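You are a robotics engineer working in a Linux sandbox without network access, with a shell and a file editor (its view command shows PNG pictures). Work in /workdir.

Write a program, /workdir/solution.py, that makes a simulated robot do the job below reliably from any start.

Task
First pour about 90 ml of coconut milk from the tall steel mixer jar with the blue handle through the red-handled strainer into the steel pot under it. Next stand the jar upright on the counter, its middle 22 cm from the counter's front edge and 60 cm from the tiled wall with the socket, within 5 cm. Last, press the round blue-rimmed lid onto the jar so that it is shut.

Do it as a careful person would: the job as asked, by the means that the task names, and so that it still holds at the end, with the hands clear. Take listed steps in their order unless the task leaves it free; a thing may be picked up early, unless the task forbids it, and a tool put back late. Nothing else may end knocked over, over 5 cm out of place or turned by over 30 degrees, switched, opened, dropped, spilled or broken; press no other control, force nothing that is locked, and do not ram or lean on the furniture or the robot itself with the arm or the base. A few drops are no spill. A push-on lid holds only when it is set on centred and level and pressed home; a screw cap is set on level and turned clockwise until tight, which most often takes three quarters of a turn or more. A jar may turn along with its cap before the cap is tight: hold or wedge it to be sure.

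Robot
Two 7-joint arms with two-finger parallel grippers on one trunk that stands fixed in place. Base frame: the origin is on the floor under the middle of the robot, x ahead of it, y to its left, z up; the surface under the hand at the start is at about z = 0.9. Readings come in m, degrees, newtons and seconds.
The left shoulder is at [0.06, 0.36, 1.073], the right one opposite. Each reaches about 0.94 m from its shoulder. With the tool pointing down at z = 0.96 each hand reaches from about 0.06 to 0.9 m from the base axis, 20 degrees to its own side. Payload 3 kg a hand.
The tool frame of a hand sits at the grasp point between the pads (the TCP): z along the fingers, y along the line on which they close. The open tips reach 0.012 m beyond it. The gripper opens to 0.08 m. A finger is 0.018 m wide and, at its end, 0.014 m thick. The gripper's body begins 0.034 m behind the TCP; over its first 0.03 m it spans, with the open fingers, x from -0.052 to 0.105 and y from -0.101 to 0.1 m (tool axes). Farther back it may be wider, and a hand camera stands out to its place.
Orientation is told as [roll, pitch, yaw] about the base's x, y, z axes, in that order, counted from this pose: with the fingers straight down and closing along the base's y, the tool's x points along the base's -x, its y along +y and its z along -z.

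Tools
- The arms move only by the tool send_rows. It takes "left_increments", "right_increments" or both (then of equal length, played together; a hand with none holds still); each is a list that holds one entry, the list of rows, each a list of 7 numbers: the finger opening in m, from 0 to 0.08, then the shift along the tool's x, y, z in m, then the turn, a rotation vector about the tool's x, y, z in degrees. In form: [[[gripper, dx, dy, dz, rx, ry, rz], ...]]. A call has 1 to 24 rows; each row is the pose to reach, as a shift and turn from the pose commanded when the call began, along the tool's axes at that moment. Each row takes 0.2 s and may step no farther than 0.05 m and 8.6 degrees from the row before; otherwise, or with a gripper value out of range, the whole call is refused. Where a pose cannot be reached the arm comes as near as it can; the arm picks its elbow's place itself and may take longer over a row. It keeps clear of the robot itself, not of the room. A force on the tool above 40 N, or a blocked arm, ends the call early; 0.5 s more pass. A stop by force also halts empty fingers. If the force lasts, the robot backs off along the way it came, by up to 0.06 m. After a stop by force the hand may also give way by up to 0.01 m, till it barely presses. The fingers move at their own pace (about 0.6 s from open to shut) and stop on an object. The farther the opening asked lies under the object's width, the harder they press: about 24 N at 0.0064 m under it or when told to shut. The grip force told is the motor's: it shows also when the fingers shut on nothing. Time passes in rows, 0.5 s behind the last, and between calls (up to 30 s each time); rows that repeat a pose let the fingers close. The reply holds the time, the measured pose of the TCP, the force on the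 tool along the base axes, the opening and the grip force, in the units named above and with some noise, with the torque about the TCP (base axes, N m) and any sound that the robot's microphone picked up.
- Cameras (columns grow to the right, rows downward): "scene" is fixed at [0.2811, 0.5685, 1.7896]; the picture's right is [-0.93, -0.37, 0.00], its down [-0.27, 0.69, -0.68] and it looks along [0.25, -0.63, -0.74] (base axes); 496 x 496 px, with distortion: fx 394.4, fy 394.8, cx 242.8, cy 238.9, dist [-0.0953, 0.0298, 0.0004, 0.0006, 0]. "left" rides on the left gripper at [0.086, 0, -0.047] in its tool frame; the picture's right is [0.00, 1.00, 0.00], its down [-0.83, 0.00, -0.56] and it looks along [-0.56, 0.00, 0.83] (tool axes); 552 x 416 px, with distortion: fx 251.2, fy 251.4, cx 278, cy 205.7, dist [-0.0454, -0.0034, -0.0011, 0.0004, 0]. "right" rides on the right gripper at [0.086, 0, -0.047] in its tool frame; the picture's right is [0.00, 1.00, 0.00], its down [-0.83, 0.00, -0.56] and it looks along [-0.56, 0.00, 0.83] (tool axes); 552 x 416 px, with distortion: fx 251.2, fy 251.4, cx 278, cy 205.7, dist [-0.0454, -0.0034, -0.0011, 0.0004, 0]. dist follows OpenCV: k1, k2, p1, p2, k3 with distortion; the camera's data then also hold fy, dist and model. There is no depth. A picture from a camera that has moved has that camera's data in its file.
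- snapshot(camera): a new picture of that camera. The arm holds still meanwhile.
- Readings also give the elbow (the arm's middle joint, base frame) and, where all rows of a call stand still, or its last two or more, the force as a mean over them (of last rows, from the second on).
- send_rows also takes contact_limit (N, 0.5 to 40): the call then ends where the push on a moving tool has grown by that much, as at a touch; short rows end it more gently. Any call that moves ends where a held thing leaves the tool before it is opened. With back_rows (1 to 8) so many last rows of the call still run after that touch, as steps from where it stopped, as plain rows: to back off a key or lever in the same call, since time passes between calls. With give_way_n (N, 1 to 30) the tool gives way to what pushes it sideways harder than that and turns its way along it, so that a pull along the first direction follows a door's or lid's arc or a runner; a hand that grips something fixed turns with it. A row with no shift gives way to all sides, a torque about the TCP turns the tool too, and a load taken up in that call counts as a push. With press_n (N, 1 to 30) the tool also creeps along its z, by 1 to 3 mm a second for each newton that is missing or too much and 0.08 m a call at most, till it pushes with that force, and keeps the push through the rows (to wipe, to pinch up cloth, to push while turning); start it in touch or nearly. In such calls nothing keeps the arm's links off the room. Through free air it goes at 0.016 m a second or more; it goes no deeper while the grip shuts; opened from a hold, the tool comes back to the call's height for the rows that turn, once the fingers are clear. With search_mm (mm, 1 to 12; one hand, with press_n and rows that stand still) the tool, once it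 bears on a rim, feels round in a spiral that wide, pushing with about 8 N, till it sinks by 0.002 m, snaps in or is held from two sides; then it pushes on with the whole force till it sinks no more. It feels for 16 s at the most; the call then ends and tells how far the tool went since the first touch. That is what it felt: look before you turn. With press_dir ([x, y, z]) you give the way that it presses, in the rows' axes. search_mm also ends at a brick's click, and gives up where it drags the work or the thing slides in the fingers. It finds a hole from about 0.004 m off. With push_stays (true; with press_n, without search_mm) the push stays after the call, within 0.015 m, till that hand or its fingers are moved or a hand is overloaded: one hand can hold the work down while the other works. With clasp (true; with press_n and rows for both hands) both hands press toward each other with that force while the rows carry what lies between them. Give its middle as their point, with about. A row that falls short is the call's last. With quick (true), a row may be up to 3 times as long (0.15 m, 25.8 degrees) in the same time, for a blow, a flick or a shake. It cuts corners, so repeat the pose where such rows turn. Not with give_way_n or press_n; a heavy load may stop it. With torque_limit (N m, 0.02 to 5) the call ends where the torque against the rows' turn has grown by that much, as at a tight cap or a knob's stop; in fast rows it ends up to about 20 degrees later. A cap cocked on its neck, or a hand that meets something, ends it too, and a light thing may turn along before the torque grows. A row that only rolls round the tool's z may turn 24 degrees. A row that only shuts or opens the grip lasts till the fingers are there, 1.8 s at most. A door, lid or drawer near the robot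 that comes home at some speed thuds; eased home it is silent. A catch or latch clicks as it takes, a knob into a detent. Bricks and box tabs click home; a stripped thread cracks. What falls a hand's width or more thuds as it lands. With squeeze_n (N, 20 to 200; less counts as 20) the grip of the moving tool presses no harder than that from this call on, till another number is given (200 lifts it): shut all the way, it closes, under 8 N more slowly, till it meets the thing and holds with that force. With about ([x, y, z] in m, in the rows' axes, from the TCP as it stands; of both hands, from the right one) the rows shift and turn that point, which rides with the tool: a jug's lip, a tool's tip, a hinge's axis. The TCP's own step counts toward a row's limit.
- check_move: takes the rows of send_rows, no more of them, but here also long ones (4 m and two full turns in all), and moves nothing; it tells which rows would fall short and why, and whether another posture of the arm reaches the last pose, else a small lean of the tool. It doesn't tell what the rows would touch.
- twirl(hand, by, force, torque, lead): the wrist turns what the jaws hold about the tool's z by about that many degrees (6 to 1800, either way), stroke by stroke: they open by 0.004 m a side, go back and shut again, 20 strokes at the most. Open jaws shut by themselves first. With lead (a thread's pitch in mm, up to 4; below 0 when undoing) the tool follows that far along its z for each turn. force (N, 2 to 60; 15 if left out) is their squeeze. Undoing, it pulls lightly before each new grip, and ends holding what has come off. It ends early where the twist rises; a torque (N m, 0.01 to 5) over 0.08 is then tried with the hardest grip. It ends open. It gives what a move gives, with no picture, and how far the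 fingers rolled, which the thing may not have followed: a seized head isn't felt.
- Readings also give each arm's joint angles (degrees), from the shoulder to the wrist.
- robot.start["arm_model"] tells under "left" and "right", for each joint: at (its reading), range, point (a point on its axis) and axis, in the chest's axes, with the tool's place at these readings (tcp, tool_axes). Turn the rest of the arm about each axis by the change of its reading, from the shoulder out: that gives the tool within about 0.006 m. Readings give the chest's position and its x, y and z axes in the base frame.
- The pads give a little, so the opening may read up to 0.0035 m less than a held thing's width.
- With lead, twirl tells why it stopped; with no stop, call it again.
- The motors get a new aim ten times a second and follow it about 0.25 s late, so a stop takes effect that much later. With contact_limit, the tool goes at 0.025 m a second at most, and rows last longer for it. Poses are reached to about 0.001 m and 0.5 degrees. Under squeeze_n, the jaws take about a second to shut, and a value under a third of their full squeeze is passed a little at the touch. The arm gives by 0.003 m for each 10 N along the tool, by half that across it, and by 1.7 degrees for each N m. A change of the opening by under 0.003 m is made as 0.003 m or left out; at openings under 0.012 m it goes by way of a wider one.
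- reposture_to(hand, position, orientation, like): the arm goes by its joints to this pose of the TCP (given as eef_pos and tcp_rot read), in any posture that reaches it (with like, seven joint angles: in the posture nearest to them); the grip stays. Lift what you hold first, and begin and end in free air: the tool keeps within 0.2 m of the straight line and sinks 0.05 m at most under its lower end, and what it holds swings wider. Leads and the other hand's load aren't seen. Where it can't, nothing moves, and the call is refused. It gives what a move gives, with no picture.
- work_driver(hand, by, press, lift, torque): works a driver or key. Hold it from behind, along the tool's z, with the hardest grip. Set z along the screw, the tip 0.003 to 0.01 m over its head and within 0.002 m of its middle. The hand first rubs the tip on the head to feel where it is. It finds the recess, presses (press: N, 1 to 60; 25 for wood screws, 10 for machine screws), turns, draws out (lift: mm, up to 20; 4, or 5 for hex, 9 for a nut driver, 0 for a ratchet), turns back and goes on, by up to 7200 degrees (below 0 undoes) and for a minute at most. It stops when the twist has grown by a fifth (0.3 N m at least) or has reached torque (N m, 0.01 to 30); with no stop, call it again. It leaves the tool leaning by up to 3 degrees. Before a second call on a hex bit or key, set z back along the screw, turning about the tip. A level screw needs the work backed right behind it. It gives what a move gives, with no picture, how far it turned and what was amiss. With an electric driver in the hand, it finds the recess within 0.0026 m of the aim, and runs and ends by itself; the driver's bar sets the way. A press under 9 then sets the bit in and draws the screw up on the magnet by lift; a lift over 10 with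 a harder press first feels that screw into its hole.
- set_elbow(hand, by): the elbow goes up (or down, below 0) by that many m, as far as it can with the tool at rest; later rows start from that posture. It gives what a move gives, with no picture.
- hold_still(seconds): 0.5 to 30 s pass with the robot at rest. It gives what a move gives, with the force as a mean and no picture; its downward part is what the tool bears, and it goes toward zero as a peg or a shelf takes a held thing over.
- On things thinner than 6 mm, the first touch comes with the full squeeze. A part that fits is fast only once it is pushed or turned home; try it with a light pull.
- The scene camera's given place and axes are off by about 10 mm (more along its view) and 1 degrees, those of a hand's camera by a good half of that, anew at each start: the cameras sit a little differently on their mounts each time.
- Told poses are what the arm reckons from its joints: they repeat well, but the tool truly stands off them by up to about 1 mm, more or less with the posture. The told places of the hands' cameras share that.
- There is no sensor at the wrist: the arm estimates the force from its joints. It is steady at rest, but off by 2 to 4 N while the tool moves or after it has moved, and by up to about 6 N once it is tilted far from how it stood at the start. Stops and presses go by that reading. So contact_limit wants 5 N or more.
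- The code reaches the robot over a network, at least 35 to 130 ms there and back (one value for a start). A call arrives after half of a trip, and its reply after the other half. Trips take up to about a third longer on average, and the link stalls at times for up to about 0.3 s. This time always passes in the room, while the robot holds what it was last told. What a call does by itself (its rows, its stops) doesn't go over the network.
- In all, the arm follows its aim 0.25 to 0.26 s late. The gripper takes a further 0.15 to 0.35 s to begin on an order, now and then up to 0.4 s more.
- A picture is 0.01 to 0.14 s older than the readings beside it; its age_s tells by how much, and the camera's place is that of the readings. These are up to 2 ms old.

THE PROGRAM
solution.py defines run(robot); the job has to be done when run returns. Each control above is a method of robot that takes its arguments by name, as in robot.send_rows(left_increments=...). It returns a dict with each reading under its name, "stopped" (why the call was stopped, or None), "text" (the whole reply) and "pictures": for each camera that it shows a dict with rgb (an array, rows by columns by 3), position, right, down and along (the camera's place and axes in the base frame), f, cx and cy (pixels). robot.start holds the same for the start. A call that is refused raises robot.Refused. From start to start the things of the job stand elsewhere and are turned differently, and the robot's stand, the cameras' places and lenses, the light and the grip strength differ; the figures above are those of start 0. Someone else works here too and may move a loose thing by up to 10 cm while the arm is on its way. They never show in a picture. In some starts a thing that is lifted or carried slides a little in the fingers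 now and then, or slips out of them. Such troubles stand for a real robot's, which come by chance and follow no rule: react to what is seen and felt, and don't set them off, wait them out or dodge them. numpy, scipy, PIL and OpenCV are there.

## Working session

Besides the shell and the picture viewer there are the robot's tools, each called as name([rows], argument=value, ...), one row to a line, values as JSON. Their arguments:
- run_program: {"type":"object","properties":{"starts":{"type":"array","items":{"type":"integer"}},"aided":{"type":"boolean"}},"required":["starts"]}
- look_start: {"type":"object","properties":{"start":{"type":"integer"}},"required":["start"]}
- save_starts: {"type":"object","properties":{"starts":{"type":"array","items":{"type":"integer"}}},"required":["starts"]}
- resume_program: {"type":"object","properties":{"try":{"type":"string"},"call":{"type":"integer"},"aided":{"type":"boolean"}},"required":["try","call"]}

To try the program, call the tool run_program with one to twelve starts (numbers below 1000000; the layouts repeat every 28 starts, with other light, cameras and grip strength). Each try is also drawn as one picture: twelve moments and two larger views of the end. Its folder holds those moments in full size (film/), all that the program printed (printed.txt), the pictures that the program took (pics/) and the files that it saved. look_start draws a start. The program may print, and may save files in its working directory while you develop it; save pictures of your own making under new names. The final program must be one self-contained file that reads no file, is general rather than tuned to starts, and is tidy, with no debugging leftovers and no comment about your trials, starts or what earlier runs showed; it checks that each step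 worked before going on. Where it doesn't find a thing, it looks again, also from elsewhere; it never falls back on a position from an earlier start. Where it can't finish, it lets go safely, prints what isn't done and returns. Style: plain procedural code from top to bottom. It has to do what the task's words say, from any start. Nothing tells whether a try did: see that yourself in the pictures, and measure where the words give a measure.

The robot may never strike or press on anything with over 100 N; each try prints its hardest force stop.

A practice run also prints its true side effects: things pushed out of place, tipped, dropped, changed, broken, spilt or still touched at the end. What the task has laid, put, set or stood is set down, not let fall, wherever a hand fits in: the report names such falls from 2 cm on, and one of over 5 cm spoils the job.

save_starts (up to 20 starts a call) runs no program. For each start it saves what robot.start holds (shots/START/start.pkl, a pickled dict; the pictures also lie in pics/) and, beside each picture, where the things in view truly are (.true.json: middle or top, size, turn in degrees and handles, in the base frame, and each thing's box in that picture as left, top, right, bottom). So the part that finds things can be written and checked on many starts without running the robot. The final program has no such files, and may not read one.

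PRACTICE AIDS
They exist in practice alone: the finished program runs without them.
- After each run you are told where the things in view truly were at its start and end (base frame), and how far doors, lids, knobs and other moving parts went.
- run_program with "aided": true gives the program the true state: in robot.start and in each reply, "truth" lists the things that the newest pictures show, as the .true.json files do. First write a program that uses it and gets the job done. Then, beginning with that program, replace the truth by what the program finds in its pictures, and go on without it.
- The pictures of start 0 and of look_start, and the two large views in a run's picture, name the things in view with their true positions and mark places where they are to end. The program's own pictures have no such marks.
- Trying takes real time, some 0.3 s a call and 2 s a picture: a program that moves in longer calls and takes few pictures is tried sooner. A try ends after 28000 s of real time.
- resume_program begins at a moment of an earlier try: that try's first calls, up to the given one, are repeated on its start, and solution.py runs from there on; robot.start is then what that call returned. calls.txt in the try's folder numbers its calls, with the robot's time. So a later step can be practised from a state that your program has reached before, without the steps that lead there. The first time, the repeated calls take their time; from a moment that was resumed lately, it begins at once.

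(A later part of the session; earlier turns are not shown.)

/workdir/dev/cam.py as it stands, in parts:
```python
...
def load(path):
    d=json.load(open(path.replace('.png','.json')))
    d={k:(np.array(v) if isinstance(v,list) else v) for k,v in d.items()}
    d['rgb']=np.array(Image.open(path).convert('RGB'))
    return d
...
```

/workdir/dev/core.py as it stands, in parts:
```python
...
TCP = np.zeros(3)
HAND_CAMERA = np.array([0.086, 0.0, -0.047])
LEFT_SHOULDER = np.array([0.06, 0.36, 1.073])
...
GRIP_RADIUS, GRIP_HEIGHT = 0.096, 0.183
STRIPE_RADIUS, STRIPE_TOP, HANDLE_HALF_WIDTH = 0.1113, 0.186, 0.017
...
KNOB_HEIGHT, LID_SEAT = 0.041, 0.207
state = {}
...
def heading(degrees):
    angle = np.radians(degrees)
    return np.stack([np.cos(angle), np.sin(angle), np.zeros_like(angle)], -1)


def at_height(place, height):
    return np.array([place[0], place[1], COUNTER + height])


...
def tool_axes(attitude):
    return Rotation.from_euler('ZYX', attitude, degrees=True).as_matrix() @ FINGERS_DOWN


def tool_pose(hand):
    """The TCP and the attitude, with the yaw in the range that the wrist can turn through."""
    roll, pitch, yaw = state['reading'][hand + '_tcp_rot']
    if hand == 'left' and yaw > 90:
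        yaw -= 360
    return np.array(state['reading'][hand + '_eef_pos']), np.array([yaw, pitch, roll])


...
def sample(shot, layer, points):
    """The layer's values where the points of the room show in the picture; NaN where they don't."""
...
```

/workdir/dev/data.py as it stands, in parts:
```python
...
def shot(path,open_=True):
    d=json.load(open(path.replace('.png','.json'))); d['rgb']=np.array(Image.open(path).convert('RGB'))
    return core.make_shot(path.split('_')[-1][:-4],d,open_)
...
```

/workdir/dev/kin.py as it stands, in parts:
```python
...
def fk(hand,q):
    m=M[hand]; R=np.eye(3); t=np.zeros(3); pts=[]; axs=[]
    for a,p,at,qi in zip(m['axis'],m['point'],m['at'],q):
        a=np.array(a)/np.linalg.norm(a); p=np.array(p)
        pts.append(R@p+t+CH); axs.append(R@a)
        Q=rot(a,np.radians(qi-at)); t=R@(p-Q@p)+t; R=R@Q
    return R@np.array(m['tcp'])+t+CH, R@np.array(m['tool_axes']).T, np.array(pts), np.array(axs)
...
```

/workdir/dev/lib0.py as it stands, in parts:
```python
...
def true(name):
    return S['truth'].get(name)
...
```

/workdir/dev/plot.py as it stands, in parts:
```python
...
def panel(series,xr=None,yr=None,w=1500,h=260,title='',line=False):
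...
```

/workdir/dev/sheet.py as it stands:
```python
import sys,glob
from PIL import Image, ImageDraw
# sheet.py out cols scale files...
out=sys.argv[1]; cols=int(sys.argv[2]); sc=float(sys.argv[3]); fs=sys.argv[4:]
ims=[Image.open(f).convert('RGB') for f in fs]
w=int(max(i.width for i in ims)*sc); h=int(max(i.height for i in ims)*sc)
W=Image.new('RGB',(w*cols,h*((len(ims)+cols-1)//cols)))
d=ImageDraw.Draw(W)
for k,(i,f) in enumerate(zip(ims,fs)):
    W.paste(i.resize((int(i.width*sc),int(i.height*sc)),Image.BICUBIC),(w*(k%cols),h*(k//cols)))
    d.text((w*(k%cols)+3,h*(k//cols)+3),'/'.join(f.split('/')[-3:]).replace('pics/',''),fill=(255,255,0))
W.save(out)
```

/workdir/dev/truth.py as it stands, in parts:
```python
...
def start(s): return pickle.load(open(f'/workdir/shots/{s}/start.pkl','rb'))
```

View /workdir/dev/z1.png

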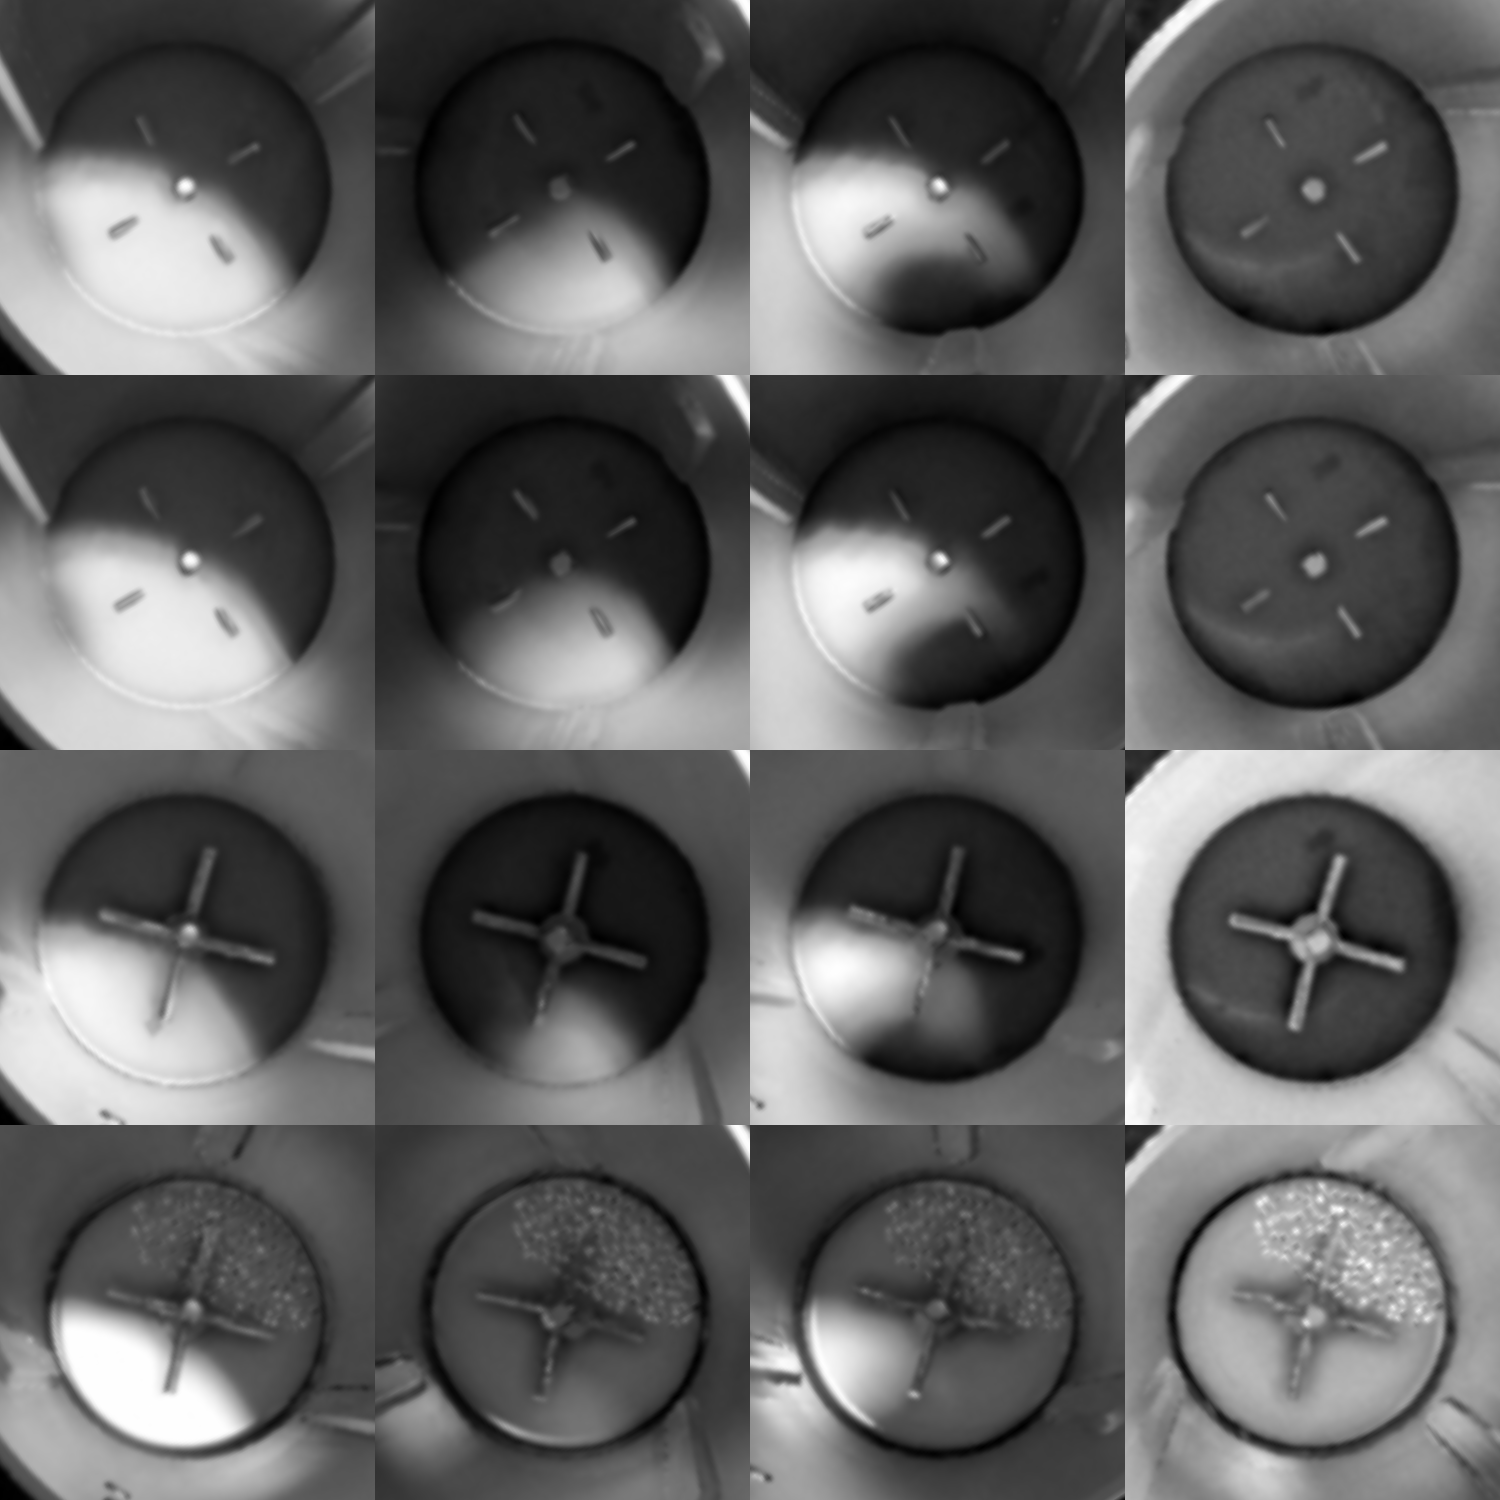

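```bash
cd /workdir; python3 dev/sheet.py dev/z0.png 3 0.8 runs/018_start3/pics/{115,120,121,123,125,127,130,154,159}_left.png; cat dev/kin.py
```

```text
import numpy as np, pickle
from scipy.spatial.transform import Rotation as Rot
from scipy.optimize import least_squares
ST = pickle.load(open('/workdir/shots/0/start.pkl','rb'))
M = ST['arm_model']; CH = np.array([0,0,1.073])
def rot(a, t):
    K = np.array([[0,-a[2],a[1]],[a[2],0,-a[0]],[-a[1],a[0],0]])
    return np.eye(3)+np.sin(t)*K+(1-np.cos(t))*K@K
def fk(hand,q):
    m=M[hand]; R=np.eye(3); t=np.zeros(3); pts=[]; axs=[]
    for a,p,at,qi in zip(m['axis'],m['point'],m['at'],q):
        a=np.array(a)/np.linalg.norm(a); p=np.array(p)
        pts.append(R@p+t+CH); axs.append(R@a)
        Q=rot(a,np.radians(qi-at)); t=R@(p-Q@p)+t; R=R@Q
    return R@np.array(m['tcp'])+t+CH, R@np.array(m['tool_axes']).T, np.array(pts), np.array(axs)
def ik(hand,p,R,q0,it=60,margin=3,pull=None):
    lo,hi=np.array(M[hand]['range']).T; lo=lo+margin; hi=hi-margin
    q=np.array(q0,float)
    for i in range(it):
        pp,RR,pts,axs=fk(hand,q)
        e=np.r_[p-pp,0.3*Rot.from_matrix(R@RR.T).as_rotvec()]
        if np.linalg.norm(e)<2e-4: break
        J=np.r_[np.cross(axs,pp-pts).T,0.3*axs.T]
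        free=np.ones(7)
        for _ in range(2):
            Jf=J*free
            dq=np.degrees(Jf.T@np.linalg.solve(Jf@Jf.T+2e-4*np.eye(6),e))
            free=free*~(((q<=lo)&(dq<0))|((q>=hi)&(dq>0)))
        dq*=min(1,15/np.abs(dq).max())
        q=np.clip(q+dq,lo,hi)
    return q,np.linalg.norm(e)
if __name__=='__main__':
    print(fk('right',[21.3, 17.9, 16.6, 67.0, 18.1, 122.2, 44.7])[:2])
    print(fk('right',[3.9, -11.2, -2.9, 101.8, 1.3, 120.2, 0.5]))
```

View /workdir/dev/z0.png

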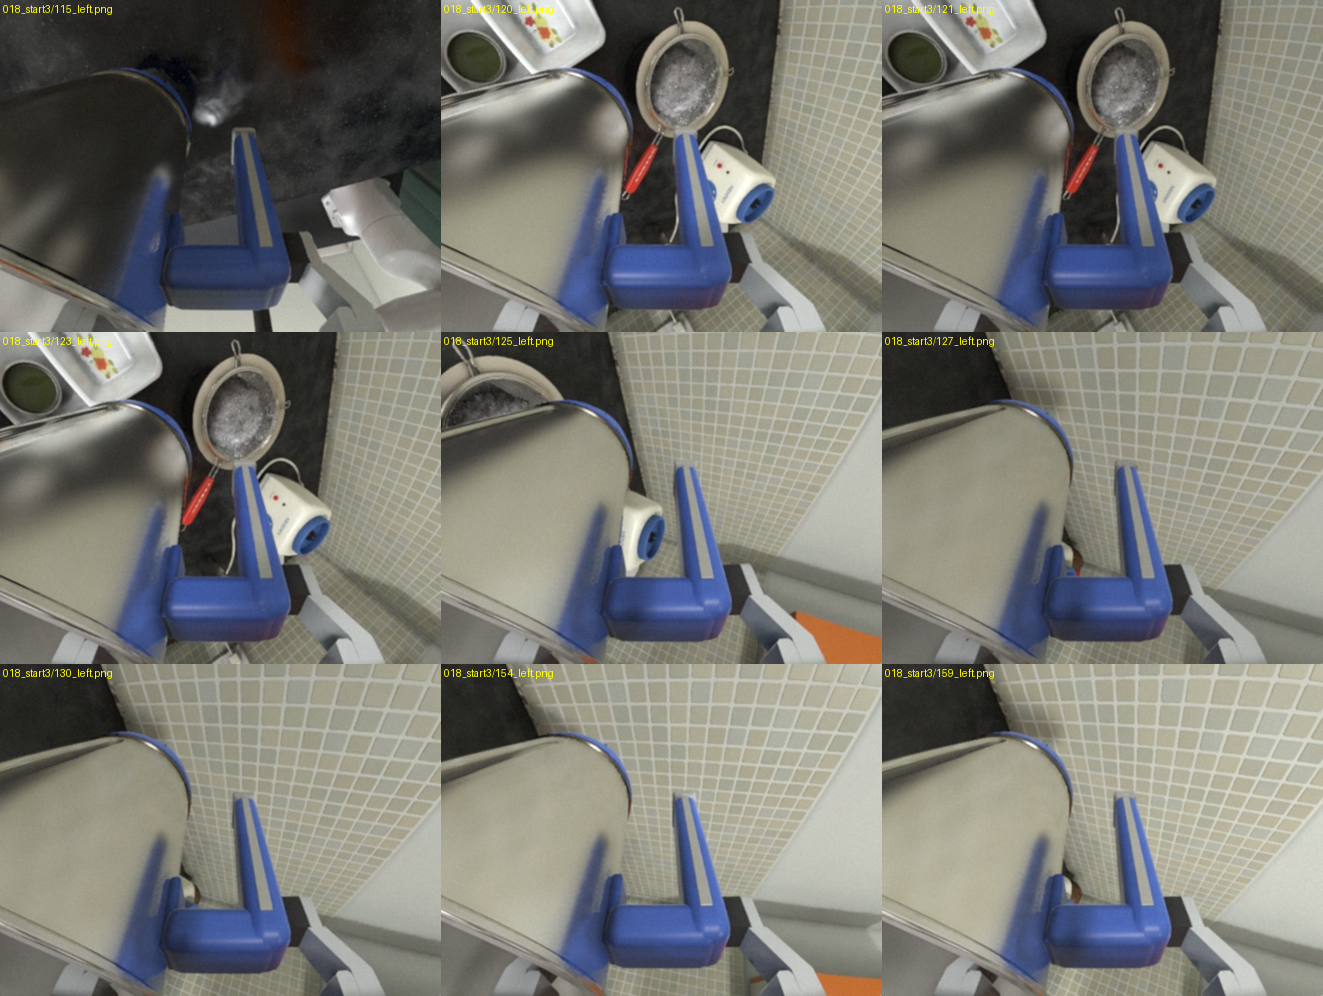

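```bash
cd /workdir/dev; cat > reach.py <<'E'
from kin import *
from core import *
q0=[5.4, -5.6, 8.3, 98.2, 0.8, 87.3, 13.6]
p,R,pts,axs=fk('left',q0); print(np.round(pts,3),p)
S=pts[1]; W=np.linalg.norm(pts[5]-p); print(W, R.T@(pts[5]-p), np.linalg.norm(pts[3]-pts[1]),np.linalg.norm(pts[5]-pts[3]))
def d(target,att,point=TCP):
    A=tool_axes(np.array(att,float)); t=np.array(target)-A@point
    return np.linalg.norm(t+A@(R.T@(pts[5]-p))-S)
for g in [(0.42,-0.21),(0.49,-0.11),(0.43,-0.1),(0.49,-0.21)]:
    print(g)
    print(' lift',[(b,round(d(at_height(g,GRIP_HEIGHT+0.11)+GRIP_RADIUS*heading(float(b)),(b-90,0,0)),3)) for b in (-110,-60,-30,0,30,60,90,120)])
    print(' survey',[round(d(at_height(g,0.335)+0.055*side*heading(yaw+90.)-0.01*heading(yaw*1.),(yaw,24,0),HAND_CAMERA),3) for yaw, side in ((-150, 1), (-150, -1), (-235, -1), (-235, 1))])
    print(' lid',round(d(at_height(g,LID_SEAT+0.05+KNOB_HEIGHT),(-45,0,0)),3),round(d(at_height(g,0.33),(-45,0,0)),3))
E
python3 reach.py; python3 - <<'E'
import json,glob,numpy as np
for s in range(28):
    T={}
    for f in glob.glob(f'/workdir/shots/{s}/pics/*.true.json'):
        d=json.load(open(f))
        for x in (d if isinstance(d,list) else d.get('things',[])): T.setdefault(x['name'],x)
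    if s==0: print(T.keys())
    print(s,[(k[:9],np.round(v['centre'][:2],2).tolist(),round(v['yaw'])) for k,v in T.items() if any(w in k for w in ('jar','lid','pot'))])
E
```

```text
[[0.06  0.36  1.073]
 [0.06  0.36  1.073]
 [0.029 0.363 1.387]
 [0.109 0.343 1.395]
 [0.485 0.251 1.46 ]
 [0.485 0.251 1.46 ]
 [0.571 0.23  1.353]] [0.57092123 0.23023822 1.25311877]
0.22492640522420396 [ 0.08545181  0.02076573 -0.20702334] 0.3265697628378966 0.3927698817373857
(0.42, -0.21)
 lift [(-110, np.float64(0.877)), (-60, np.float64(0.863)), (-30, np.float64(0.817)), (0, np.float64(0.754)), (30, np.float64(0.688)), (60, np.float64(0.638)), (90, np.float64(0.623)), (120, np.float64(0.648))]
 survey [np.float64(0.811), np.float64(0.71), np.float64(0.69), np.float64(0.699)]
 lid 0.674 0.69
(0.49, -0.11)
 lift [(-110, np.float64(0.836)), (-60, np.float64(0.838)), (-30, np.float64(0.802)), (0, np.float64(0.744)), (30, np.float64(0.678)), (60, np.float64(0.621)), (90, np.float64(0.592)), (120, np.float64(0.604))]
 survey [np.float64(0.767), np.float64(0.669), np.float64(0.664), np.float64(0.653)]
 lid 0.643 0.66
(0.43, -0.1)
 lift [(-110, np.float64(0.796)), (-60, np.float64(0.793)), (-30, np.float64(0.754)), (0, np.float64(0.696)), (30, np.float64(0.631)), (60, np.float64(0.577)), (90, np.float64(0.553)), (120, np.float64(0.57))]
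 survey [np.float64(0.728), np.float64(0.631), np.float64(0.62), np.float64(0.617)]
 lid 0.603 0.621
(0.49, -0.21)
 lift [(-110, np.float64(0.911)), (-60, np.float64(0.904)), (-30, np.float64(0.862)), (0, np.float64(0.8)), (30, np.float64(0.733)), (60, np.float64(0.678)), (90, np.float64(0.657)), (120, np.float64(0.676))]
 survey [np.float64(0.843), np.float64(0.742), np.float64(0.729), np.float64(0.728)]
 lid 0.709 0.725
dict_keys(['mixer jar', 'steel pot', 'black granite counter', 'square bowl', 'strainer', 'chilli paste bowl', 'steel tumbler', 'square plate', 'coconut pulp', 'mixer jar lid', 'mixer speed dial', 'mixer coupler', 'peeled garlic clove', 'garlic bowl', 'mixer cord'])
0 [('mixer jar', [0.41, -0.02], -84), ('steel pot', [0.81, 0.16], -90), ('mixer jar', [0.36, 0.2], -90)]
1 [('mixer jar', [0.42, -0.02], 162), ('steel pot', [0.81, 0.16], -90), ('mixer jar', [0.36, 0.2], -90)]
2 [('mixer jar', [0.43, -0.01], -109), ('steel pot', [0.81, 0.16], -90), ('mixer jar', [0.36, 0.2], -90)]Traceback (most recent call last):
  File "<stdin>", line 8, in <module>
KeyError: 'yaw'
```

```bash
cd /workdir/dev; cat > reach.py <<'E'
from core import *
S=LEFT_SHOULDER
def d(target,att,point=TCP):
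    A=tool_axes(np.array(att,float)); t=np.array(target)-A@point
    f=t-0.207*A[:,2]; v=S-f; v=v-(v@A[:,2])*A[:,2]; v/=np.linalg.norm(v)
    return round(float(np.linalg.norm(f+0.088*v-S)),3)
if __name__=='__main__':
  for g in [(0.42,-0.21),(0.49,-0.11),(0.43,-0.1),(0.49,-0.21),(0.52,-0.15)]:
    print(g)
    print(' lift',[(b,d(at_height(g,GRIP_HEIGHT+0.11)+GRIP_RADIUS*heading(float(b)),(b-90,0,0))) for b in (-150,-110,-60,-30,0,30,60,90,120)])
    print(' survey',[d(at_height(g,0.335)+0.055*side*heading(yaw+90.)-0.01*heading(yaw*1.),(yaw,24,0),HAND_CAMERA) for yaw, side in ((-150, 1), (-150, -1), (-235, -1), (-235, 1))])
    print(' lid',d(at_height(g,LID_SEAT+0.05+KNOB_HEIGHT),(-45,0,0)),d(at_height(g,0.33),(-45,0,0)))
E
python3 reach.py; python3 - <<'E'
import json,glob,numpy as np
for s in range(28):
    T={}
    for f in glob.glob(f'/workdir/shots/{s}/pics/*.true.json'):
        d=json.load(open(f))
        for x in (d if isinstance(d,list) else d.get('things',[])): T.setdefault(x['name'],x)
    print(s,[(np.round(T[k]['centre'][:2],2).tolist(),round(T[k].get('yaw',999))) for k in ('mixer jar','mixer jar lid','steel pot','strainer') if k in T])
E
```

```text
(0.42, -0.21)
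 lift [(-150, 0.674), (-110, 0.727), (-60, 0.756), (-30, 0.748), (0, 0.72), (30, 0.68), (60, 0.637), (90, 0.603), (120, 0.589)]
 survey [0.705, 0.606, 0.518, 0.523]
 lid 0.674 0.69
(0.49, -0.11)
 lift [(-150, 0.627), (-110, 0.682), (-60, 0.721), (-30, 0.72), (0, 0.699), (30, 0.663), (60, 0.62), (90, 0.582), (120, 0.561)]
 survey [0.648, 0.55, 0.497, 0.481]
 lid 0.642 0.659
(0.43, -0.1)
 lift [(-150, 0.594), (-110, 0.646), (-60, 0.681), (-30, 0.677), (0, 0.654), (30, 0.618), (60, 0.577), (90, 0.541), (120, 0.523)]
 survey [0.615, 0.519, 0.452, 0.444]
 lid 0.602 0.62
(0.49, -0.21)
 lift [(-150, 0.702), (-110, 0.757), (-60, 0.792), (-30, 0.786), (0, 0.761), (30, 0.722), (60, 0.678), (90, 0.642), (120, 0.623)]
 survey [0.73, 0.629, 0.558, 0.554]
 lid 0.709 0.724
(0.52, -0.15)
 lift [(-150, 0.67), (-110, 0.726), (-60, 0.766), (-30, 0.764), (0, 0.742), (30, 0.705), (60, 0.662), (90, 0.623), (120, 0.602)]
 survey [0.693, 0.593, 0.54, 0.525]
 lid 0.685 0.701
0 [([0.41, -0.02], -84), ([0.36, 0.2], -90), ([0.81, 0.16], -90), ([0.75, 0.11], -139)]
1 [([0.42, -0.02], 162), ([0.36, 0.2], -90), ([0.81, 0.16], -90), ([0.75, 0.11], -139)]
2 [([0.43, -0.01], -109), ([0.36, 0.2], -90), ([0.81, 0.16], -90), ([0.75, 0.11], -139)]
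3 [([0.48, -0.0], 165), ([0.41, 0.2], -90), ([0.86, 0.16], -90)]
4 [([0.42, -0.02], -158), ([0.36, 0.2], -90), ([0.81, 0.16], -90), ([0.75, 0.11], -139)]
5 [([0.39, 0.02], -171), ([0.36, 0.2], -90), ([0.81, 0.16], -90), ([0.75, 0.11], -139)]
6 [([0.41, 0.01], -90), ([0.36, 0.25], -90), ([0.81, 0.21], -90), ([0.75, 0.16], -139)]
7 [([0.39, 0.01], -160), ([0.36, 0.2], -90), ([0.81, 0.16], -90), ([0.75, 0.11], -139)]
8 [([0.41, 0.06], -17), ([0.81, 0.21], -90)]
9 [([0.4, 0.0], -171), ([0.36, 0.2], -90), ([0.81, 0.16], -90)]
10 [([0.44, 0.01], -92), ([0.41, 0.25], -90), ([0.86, 0.21], -90)]
11 [([0.41, -0.02], -53), ([0.36, 0.2], -90), ([0.81, 0.16], -90), ([0.75, 0.11], -139)]
12 [([0.42, 0.0], -166), ([0.81, 0.16], -90), ([0.75, 0.11], -139)]
13 [([0.41, -0.02], -109), ([0.36, 0.2], -90), ([0.81, 0.16], -90), ([0.75, 0.11], -139)]
14 [([0.39, -0.03], -73), ([0.36, 0.2], -90), ([0.81, 0.16], -90), ([0.75, 0.11], -139)]
15 [([0.43, -0.02], 172), ([0.36, 0.2], -90), ([0.81, 0.16], -90), ([0.75, 0.11], -139)]
16 [([0.42, 0.01], -72), ([0.36, 0.25], -90), ([0.81, 0.21], -90), ([0.75, 0.16], -139)]
17 [([0.42, -0.02], -115), ([0.36, 0.2], -90), ([0.81, 0.16], -90)]
18 [([0.46, 0.04], -96), ([0.36, 0.25], -90), ([0.81, 0.21], -90), ([0.75, 0.16], -139)]
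19 [([0.43, -0.1], 0), ([0.36, 0.1], -90), ([0.81, 0.06], -90)]
20 [([0.45, 0.04], 30), ([0.41, 0.25], -90), ([0.86, 0.21], -90)]
21 [([0.41, 0.07], 12), ([0.36, 0.25], -90), ([0.81, 0.21], -90)]
22 [([0.47, 0.05], 32), ([0.41, 0.25], -90), ([0.86, 0.21], -90)]
23 [([0.39, 0.01], -74), ([0.36, 0.25], -90), ([0.81, 0.21], -90), ([0.75, 0.16], -139)]
24 [([0.41, -0.02], -97), ([0.81, 0.16], -90), ([0.75, 0.11], -139)]
25 [([0.42, -0.02], -87), ([0.36, 0.2], -90), ([0.81, 0.16], -90)]
26 [([0.42, -0.02], -6), ([0.36, 0.2], -90), ([0.81, 0.16], -90), ([0.75, 0.11], -139)]
27 [([0.4, -0.05], -62), ([0.36, 0.2], -90), ([0.81, 0.16], -90), ([0.75, 0.11], -139)]
```

```bash
cd /workdir; ls runs/018_start19/film runs/017_start14/film; python3 - <<'E'
import json,glob
for f in glob.glob('/workdir/shots/0/pics/*scene*.true.json'):
    d=json.load(open(f))
    for x in (d if isinstance(d,list) else d.get('things',[])):
        if x['name'] in('strainer','steel pot','coconut pulp','mixer jar','mixer jar lid'): print(x)
E
```

```text
runs/017_start14/film:
00_0s.png
01_26s.png
02_54s.png
03_70s.png
04_95s.png
05_121s.png
06_153s.png
07_192s.png
08_245s.png
09_290s.png
10_359s.png
11_427s.png

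runs/018_start19/film:
00_0s.png
01_13s.png
02_27s.png
03_41s.png
04_52s.png
05_63s.png
06_69s.png
07_82s.png
08_94s.png
09_110s.png
10_127s.png
11_137s.png
{'name': 'mixer jar', 'centre': [0.411, -0.024, 1.008], 'size': [0.194, 0.14, 0.215], 'yaw': -84.0, 'tilt': 0, 'foot_top_z': [0.9, 1.115], 'handles': [[0.419, -0.11, 1.039]], 'box': [246, 217, 298, 317]}
{'name': 'steel pot', 'centre': [0.813, 0.161, 0.95], 'size': [0.2, 0.2, 0.1], 'yaw': -90.0, 'tilt': 0, 'foot_top_z': [0.9, 1.0], 'box': [59, 248, 140, 323]}
{'name': 'strainer', 'centre': [0.747, 0.106, 0.976], 'size': [0.345, 0.18, 0.067], 'yaw': -139.0, 'tilt': 0, 'foot_top_z': [0.942, 1.009], 'box': [65, 249, 188, 316]}
{'name': 'coconut pulp', 'centre': [0.811, 0.16, 0.967], 'corners': [[0.866, 0.18, 0.968], [0.793, 0.216, 0.968], [0.754, 0.161, 0.967], [0.802, 0.1, 0.975]], 'top_z': 0.987, 'box': [77, 265, 118, 301]}
{'name': 'mixer jar lid', 'centre': [0.36, 0.2, 0.925], 'size': [0.156, 0.156, 0.05], 'yaw': -90.0, 'tilt': 0, 'foot_top_z': [0.9, 0.95], 'box': [230, 341, 298, 408]}
```

View /workdir/runs/018_start19/film.png

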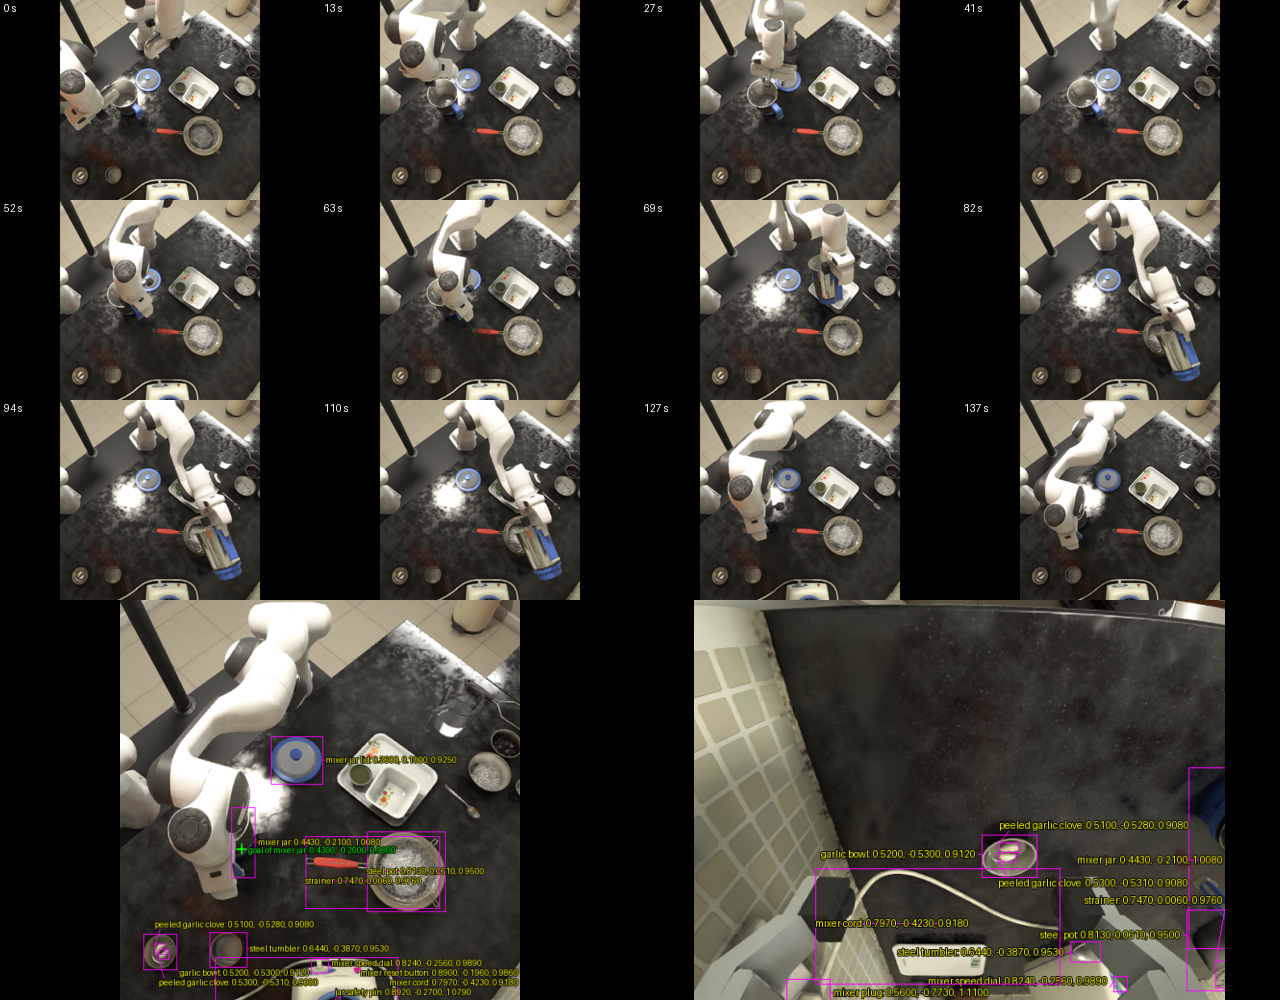

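```bash
cd /workdir/dev; cat > t1.py <<'E'
from core import *; import pickle
for s in (0,1,2,3,19,20):
    st=pickle.load(open(f'/workdir/shots/{s}/start.pkl','rb')); state['reading']=st
    p,a=tool_pose('left'); A=tool_axes(a); P=st['pictures']['left']
    print(np.round(A.T@(np.array(P['position'])-p),4), np.round(A.T@np.array([P['right'],P['down'],P['along']]).T,4).T.tolist(), P['position'],P['along'])
E
python3 t1.py; cat ../runs/018_start3/pics/154_left.json
```

```text
[ 0.0863 -0.0002 -0.0467] [[0.0, 1.0, 0.0002], [-0.8256, 0.0001, -0.5642], [-0.5642, -0.0002, 0.8256]] [0.4852 0.23   1.2991] [ 5.642e-01 -2.000e-04 -8.256e-01]
[ 0.0857  0.0005 -0.0463] [[0.0001, 1.0, 0.0015], [-0.8267, 0.0009, -0.5626], [-0.5626, -0.0011, 0.8267]] [0.4332 0.2789 1.373 ] [ 0.5626 -0.0021 -0.8267]
[ 0.0863  0.     -0.0465] [[0.0006, 1.0, 0.0017], [-0.8273, 0.0014, -0.5618], [-0.5618, -0.001, 0.8273]] [0.4348 0.2378 1.3104] [ 0.5632 -0.0024 -0.8263]
[ 0.0865  0.0001 -0.0463] [[0.0002, 1.0, -0.0012], [-0.8267, -0.0005, -0.5626], [-0.5626, 0.0011, 0.8267]] [0.3778 0.2729 1.3815] [ 0.5626  0.0011 -0.8267]
[ 0.0857 -0.0006 -0.0462] [[0.001, 1.0, -0.0015], [-0.8263, -0.0001, -0.5632], [-0.5632, 0.0019, 0.8263]] [0.3859 0.113  1.386 ] [ 0.5618  0.0009 -0.8273]
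[ 0.0851  0.     -0.0465] [[-0.0001, 1.0, 0.0013], [-0.8265, 0.0007, -0.5629], [-0.5629, -0.0012, 0.8265]] [0.3455 0.3294 1.3761] [ 0.5629 -0.0012 -0.8265]
{"position": [0.8808, 0.2477, 1.2422], "right": [0.1841, -0.0438, 0.9819], "down": [-0.7337, -0.6709, 0.1077], "along": [0.6541, -0.7403, -0.1556], "f": 251.2, "cx": 278.0, "cy": 205.7, "fy": 251.4, "dist": [-0.0454, -0.0034, -0.0011, 0.0004, 0], "model": "radial", "age_s": 0.017}
```

```bash
cd /workdir/dev; ls ../runs/*/log.pkl; cat > t1.py <<'E'
from core import *; import pickle,sys
L=pickle.load(open(f'/workdir/runs/{sys.argv[1]}/log.pkl','rb'))
print(L[1][1].keys())
for t,r in L[:24]:
    if 'left_eef_pos' not in r or 'left' not in r['pictures']: continue
    state['reading']=r
    p,a=tool_pose('left'); A=tool_axes(a); P=r['pictures']['left']
    print(t,a,np.round(A.T@(np.array(P['position'])-p),4), np.round(A.T@np.array([P['right'],P['down'],P['along']]).T,4).T[::2].tolist())
E
python3 t1.py 012_start3
```

```text
../runs/003_start0/log.pkl
../runs/004_start0/log.pkl
../runs/005_start0/log.pkl
../runs/006_start0/log.pkl
../runs/009_start0/log.pkl
../runs/010_start19/log.pkl
../runs/010_start20/log.pkl
../runs/010_start3/log.pkl
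../runs/010_start6/log.pkl
../runs/010_start8/log.pkl
../runs/011_start6/log.pkl
../runs/012_start12/log.pkl
../runs/012_start14/log.pkl
../runs/012_start19/log.pkl
../runs/012_start3/log.pkl
../runs/013_start6/log.pkl
dict_keys(['stopped', 'text', 'taken', 'truth', 'pictures'])
```

```bash
cd /workdir/dev; cat > t2.py <<'E'
from core import *; from data import *; from plot import *; import glob,sys
CAM_R = np.array([[0, 1, 0], [-0.8265, 0, -0.563], [-0.563, 0, 0.8265]]).T
def stripe(s,side,show=None):
    s=dict(s,place=HAND_CAMERA,axes=CAM_R)
    across, down = np.arange(-0.02, 0.06, 0.00025), np.arange(-0.025, 0.14, 0.0005)
    grid = np.stack(np.meshgrid([HANDLE_HALF_WIDTH], side * across, down, indexing='ij'), -1)[0]
    blue = np.nan_to_num(sample(s, 'blue', grid))
    stripe = np.minimum(np.roll(blue, 22, 0), np.roll(blue, -22, 0)) - blue
    labels, count = ndimage.label(stripe > 0.2)
    if count == 0: return None
    weight = stripe * (labels == np.bincount(labels[labels > 0]).argmax())
    rows = np.flatnonzero(weight.any(0))
    if len(rows) < 100: return None
    middle = rows[6:-30]
    cen=across @ weight[:, middle] / weight[:, middle].sum(0)
    line = np.polyfit(down[middle], cen, 1)
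    if show is not None: show.append((blue,sample(s,'light',grid),down[middle],cen-np.polyval(line,down[middle])))
    return np.degrees(np.arctan(line[0])), 1000*np.polyval(line, down[rows[0]]), 1000*down[rows[0]], len(rows)*0.5
if __name__=='__main__':
    show=[]
    for f in sorted(glob.glob(f'/workdir/runs/{sys.argv[1]}/pics/*_left.png')):
        n=int(f.split('/')[-1][:3])
        if int(sys.argv[2])<=n<=int(sys.argv[3]):
            r=stripe(shot(f,False),1,show)
            if r: print(n,np.round(r,2))
    ims=[np.dstack([np.clip(b*200+60,0,255)]*3).astype(np.uint8)[80:220] for b,l,_,_ in show[::3][:8]]
    ims2=[np.dstack([np.clip(np.nan_to_num(np.exp(l))/3,0,255)]*3).astype(np.uint8)[80:220] for b,l,_,_ in show[::3][:8]]
    w=ims[0].shape[1]*4
    out([np.hstack(ims[:4]),np.hstack(ims2[:4]),np.hstack(ims[4:8]),np.hstack(ims2[4:8]),panel([(1000*d,1000*r) for _,_,d,r in show[::3][:8]],w=w,line=True)])
E
python3 t2.py 018_start3 108 170
```

```text
111 [ 3.000e-02  1.356e+01 -3.000e+00  9.700e+01]
115 [ 0.21 16.66 -2.   97.  ]
120 [ 0.4  16.41 -1.5  96.  ]
121 [ 0.4  16.41 -1.5  96.  ]
123 [ 0.44 16.34 -1.5  96.5 ]
125 [ 0.2  16.57 -1.5  95.5 ]
127 [ 0.36 16.44 -1.5  96.  ]
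130 [ 0.35 16.48 -1.5  95.5 ]
133 [ 0.38 16.49 -1.5  95.5 ]
137 [7.000e-02 1.646e+01 5.000e-01 9.550e+01]
140 [ 0.1  16.45  0.5  95.5 ]
143 [9.000e-02 1.646e+01 5.000e-01 9.550e+01]
147 [9.000e-02 1.647e+01 5.000e-01 9.550e+01]
149 [9.000e-02 1.646e+01 5.000e-01 9.550e+01]
152 [2.000e-02 1.648e+01 5.000e-01 9.600e+01]
154 [4.000e-02 1.647e+01 5.000e-01 9.550e+01]
159 [-0.11 16.47  0.5  95.5 ]
161 [1.000e-02 1.628e+01 6.000e+00 9.550e+01]
163 [ 0.24 16.04  6.   96.  ]
166 [ 0.6  16.19  6.   97.  ]
168 [ 4.92 15.97  9.   96.5 ]Traceback (most recent call last):
  File "/workdir/dev/t2.py", line 29, in <module>
    out([np.hstack(ims[:4]),np.hstack(ims2[:4]),np.hstack(ims[4:8]),np.hstack(ims2[4:8]),panel([(1000*d,1000*r) for _,_,d,r in show[::3][:8]],w=w,line=True)])
    ~~~^^^^^^^^^^^^^^^^^^^^^^^^^^^^^^^^^^^^^^^^^^^^^^^^^^^^^^^^^^^^^^^^^^^^^^^^^^^^^^^^^^^^^^^^^^^^^^^^^^^^^^^^^^^^^^^^^^^^^^^^^^^^^^^^^^^^^^^^^^^^^^^^^^^^^^^
  File "/workdir/dev/plot.py", line 19, in out
    Image.fromarray(np.vstack([np.hstack(ims[i:i+cols]) for i in range(0,len(ims),cols)])).save('/workdir/dev/'+name)
                    ~~~~~~~~~^^^^^^^^^^^^^^^^^^^^^^^^^^^^^^^^^^^^^^^^^^^^^^^^^^^^^^^^^^^^
    return _nx.concatenate(arrs, 0, dtype=dtype, casting=casting)
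           ~~~~~~~~~~~~~~~^^^^^^^^^^^^^^^^^^^^^^^^^^^^^^^^^^^^^^^
ValueError: all the input array dimensions except for the concatenation axis must match exactly, but along dimension 1, the array at index 0 has size 1320 and the array at index 2 has size 990
```

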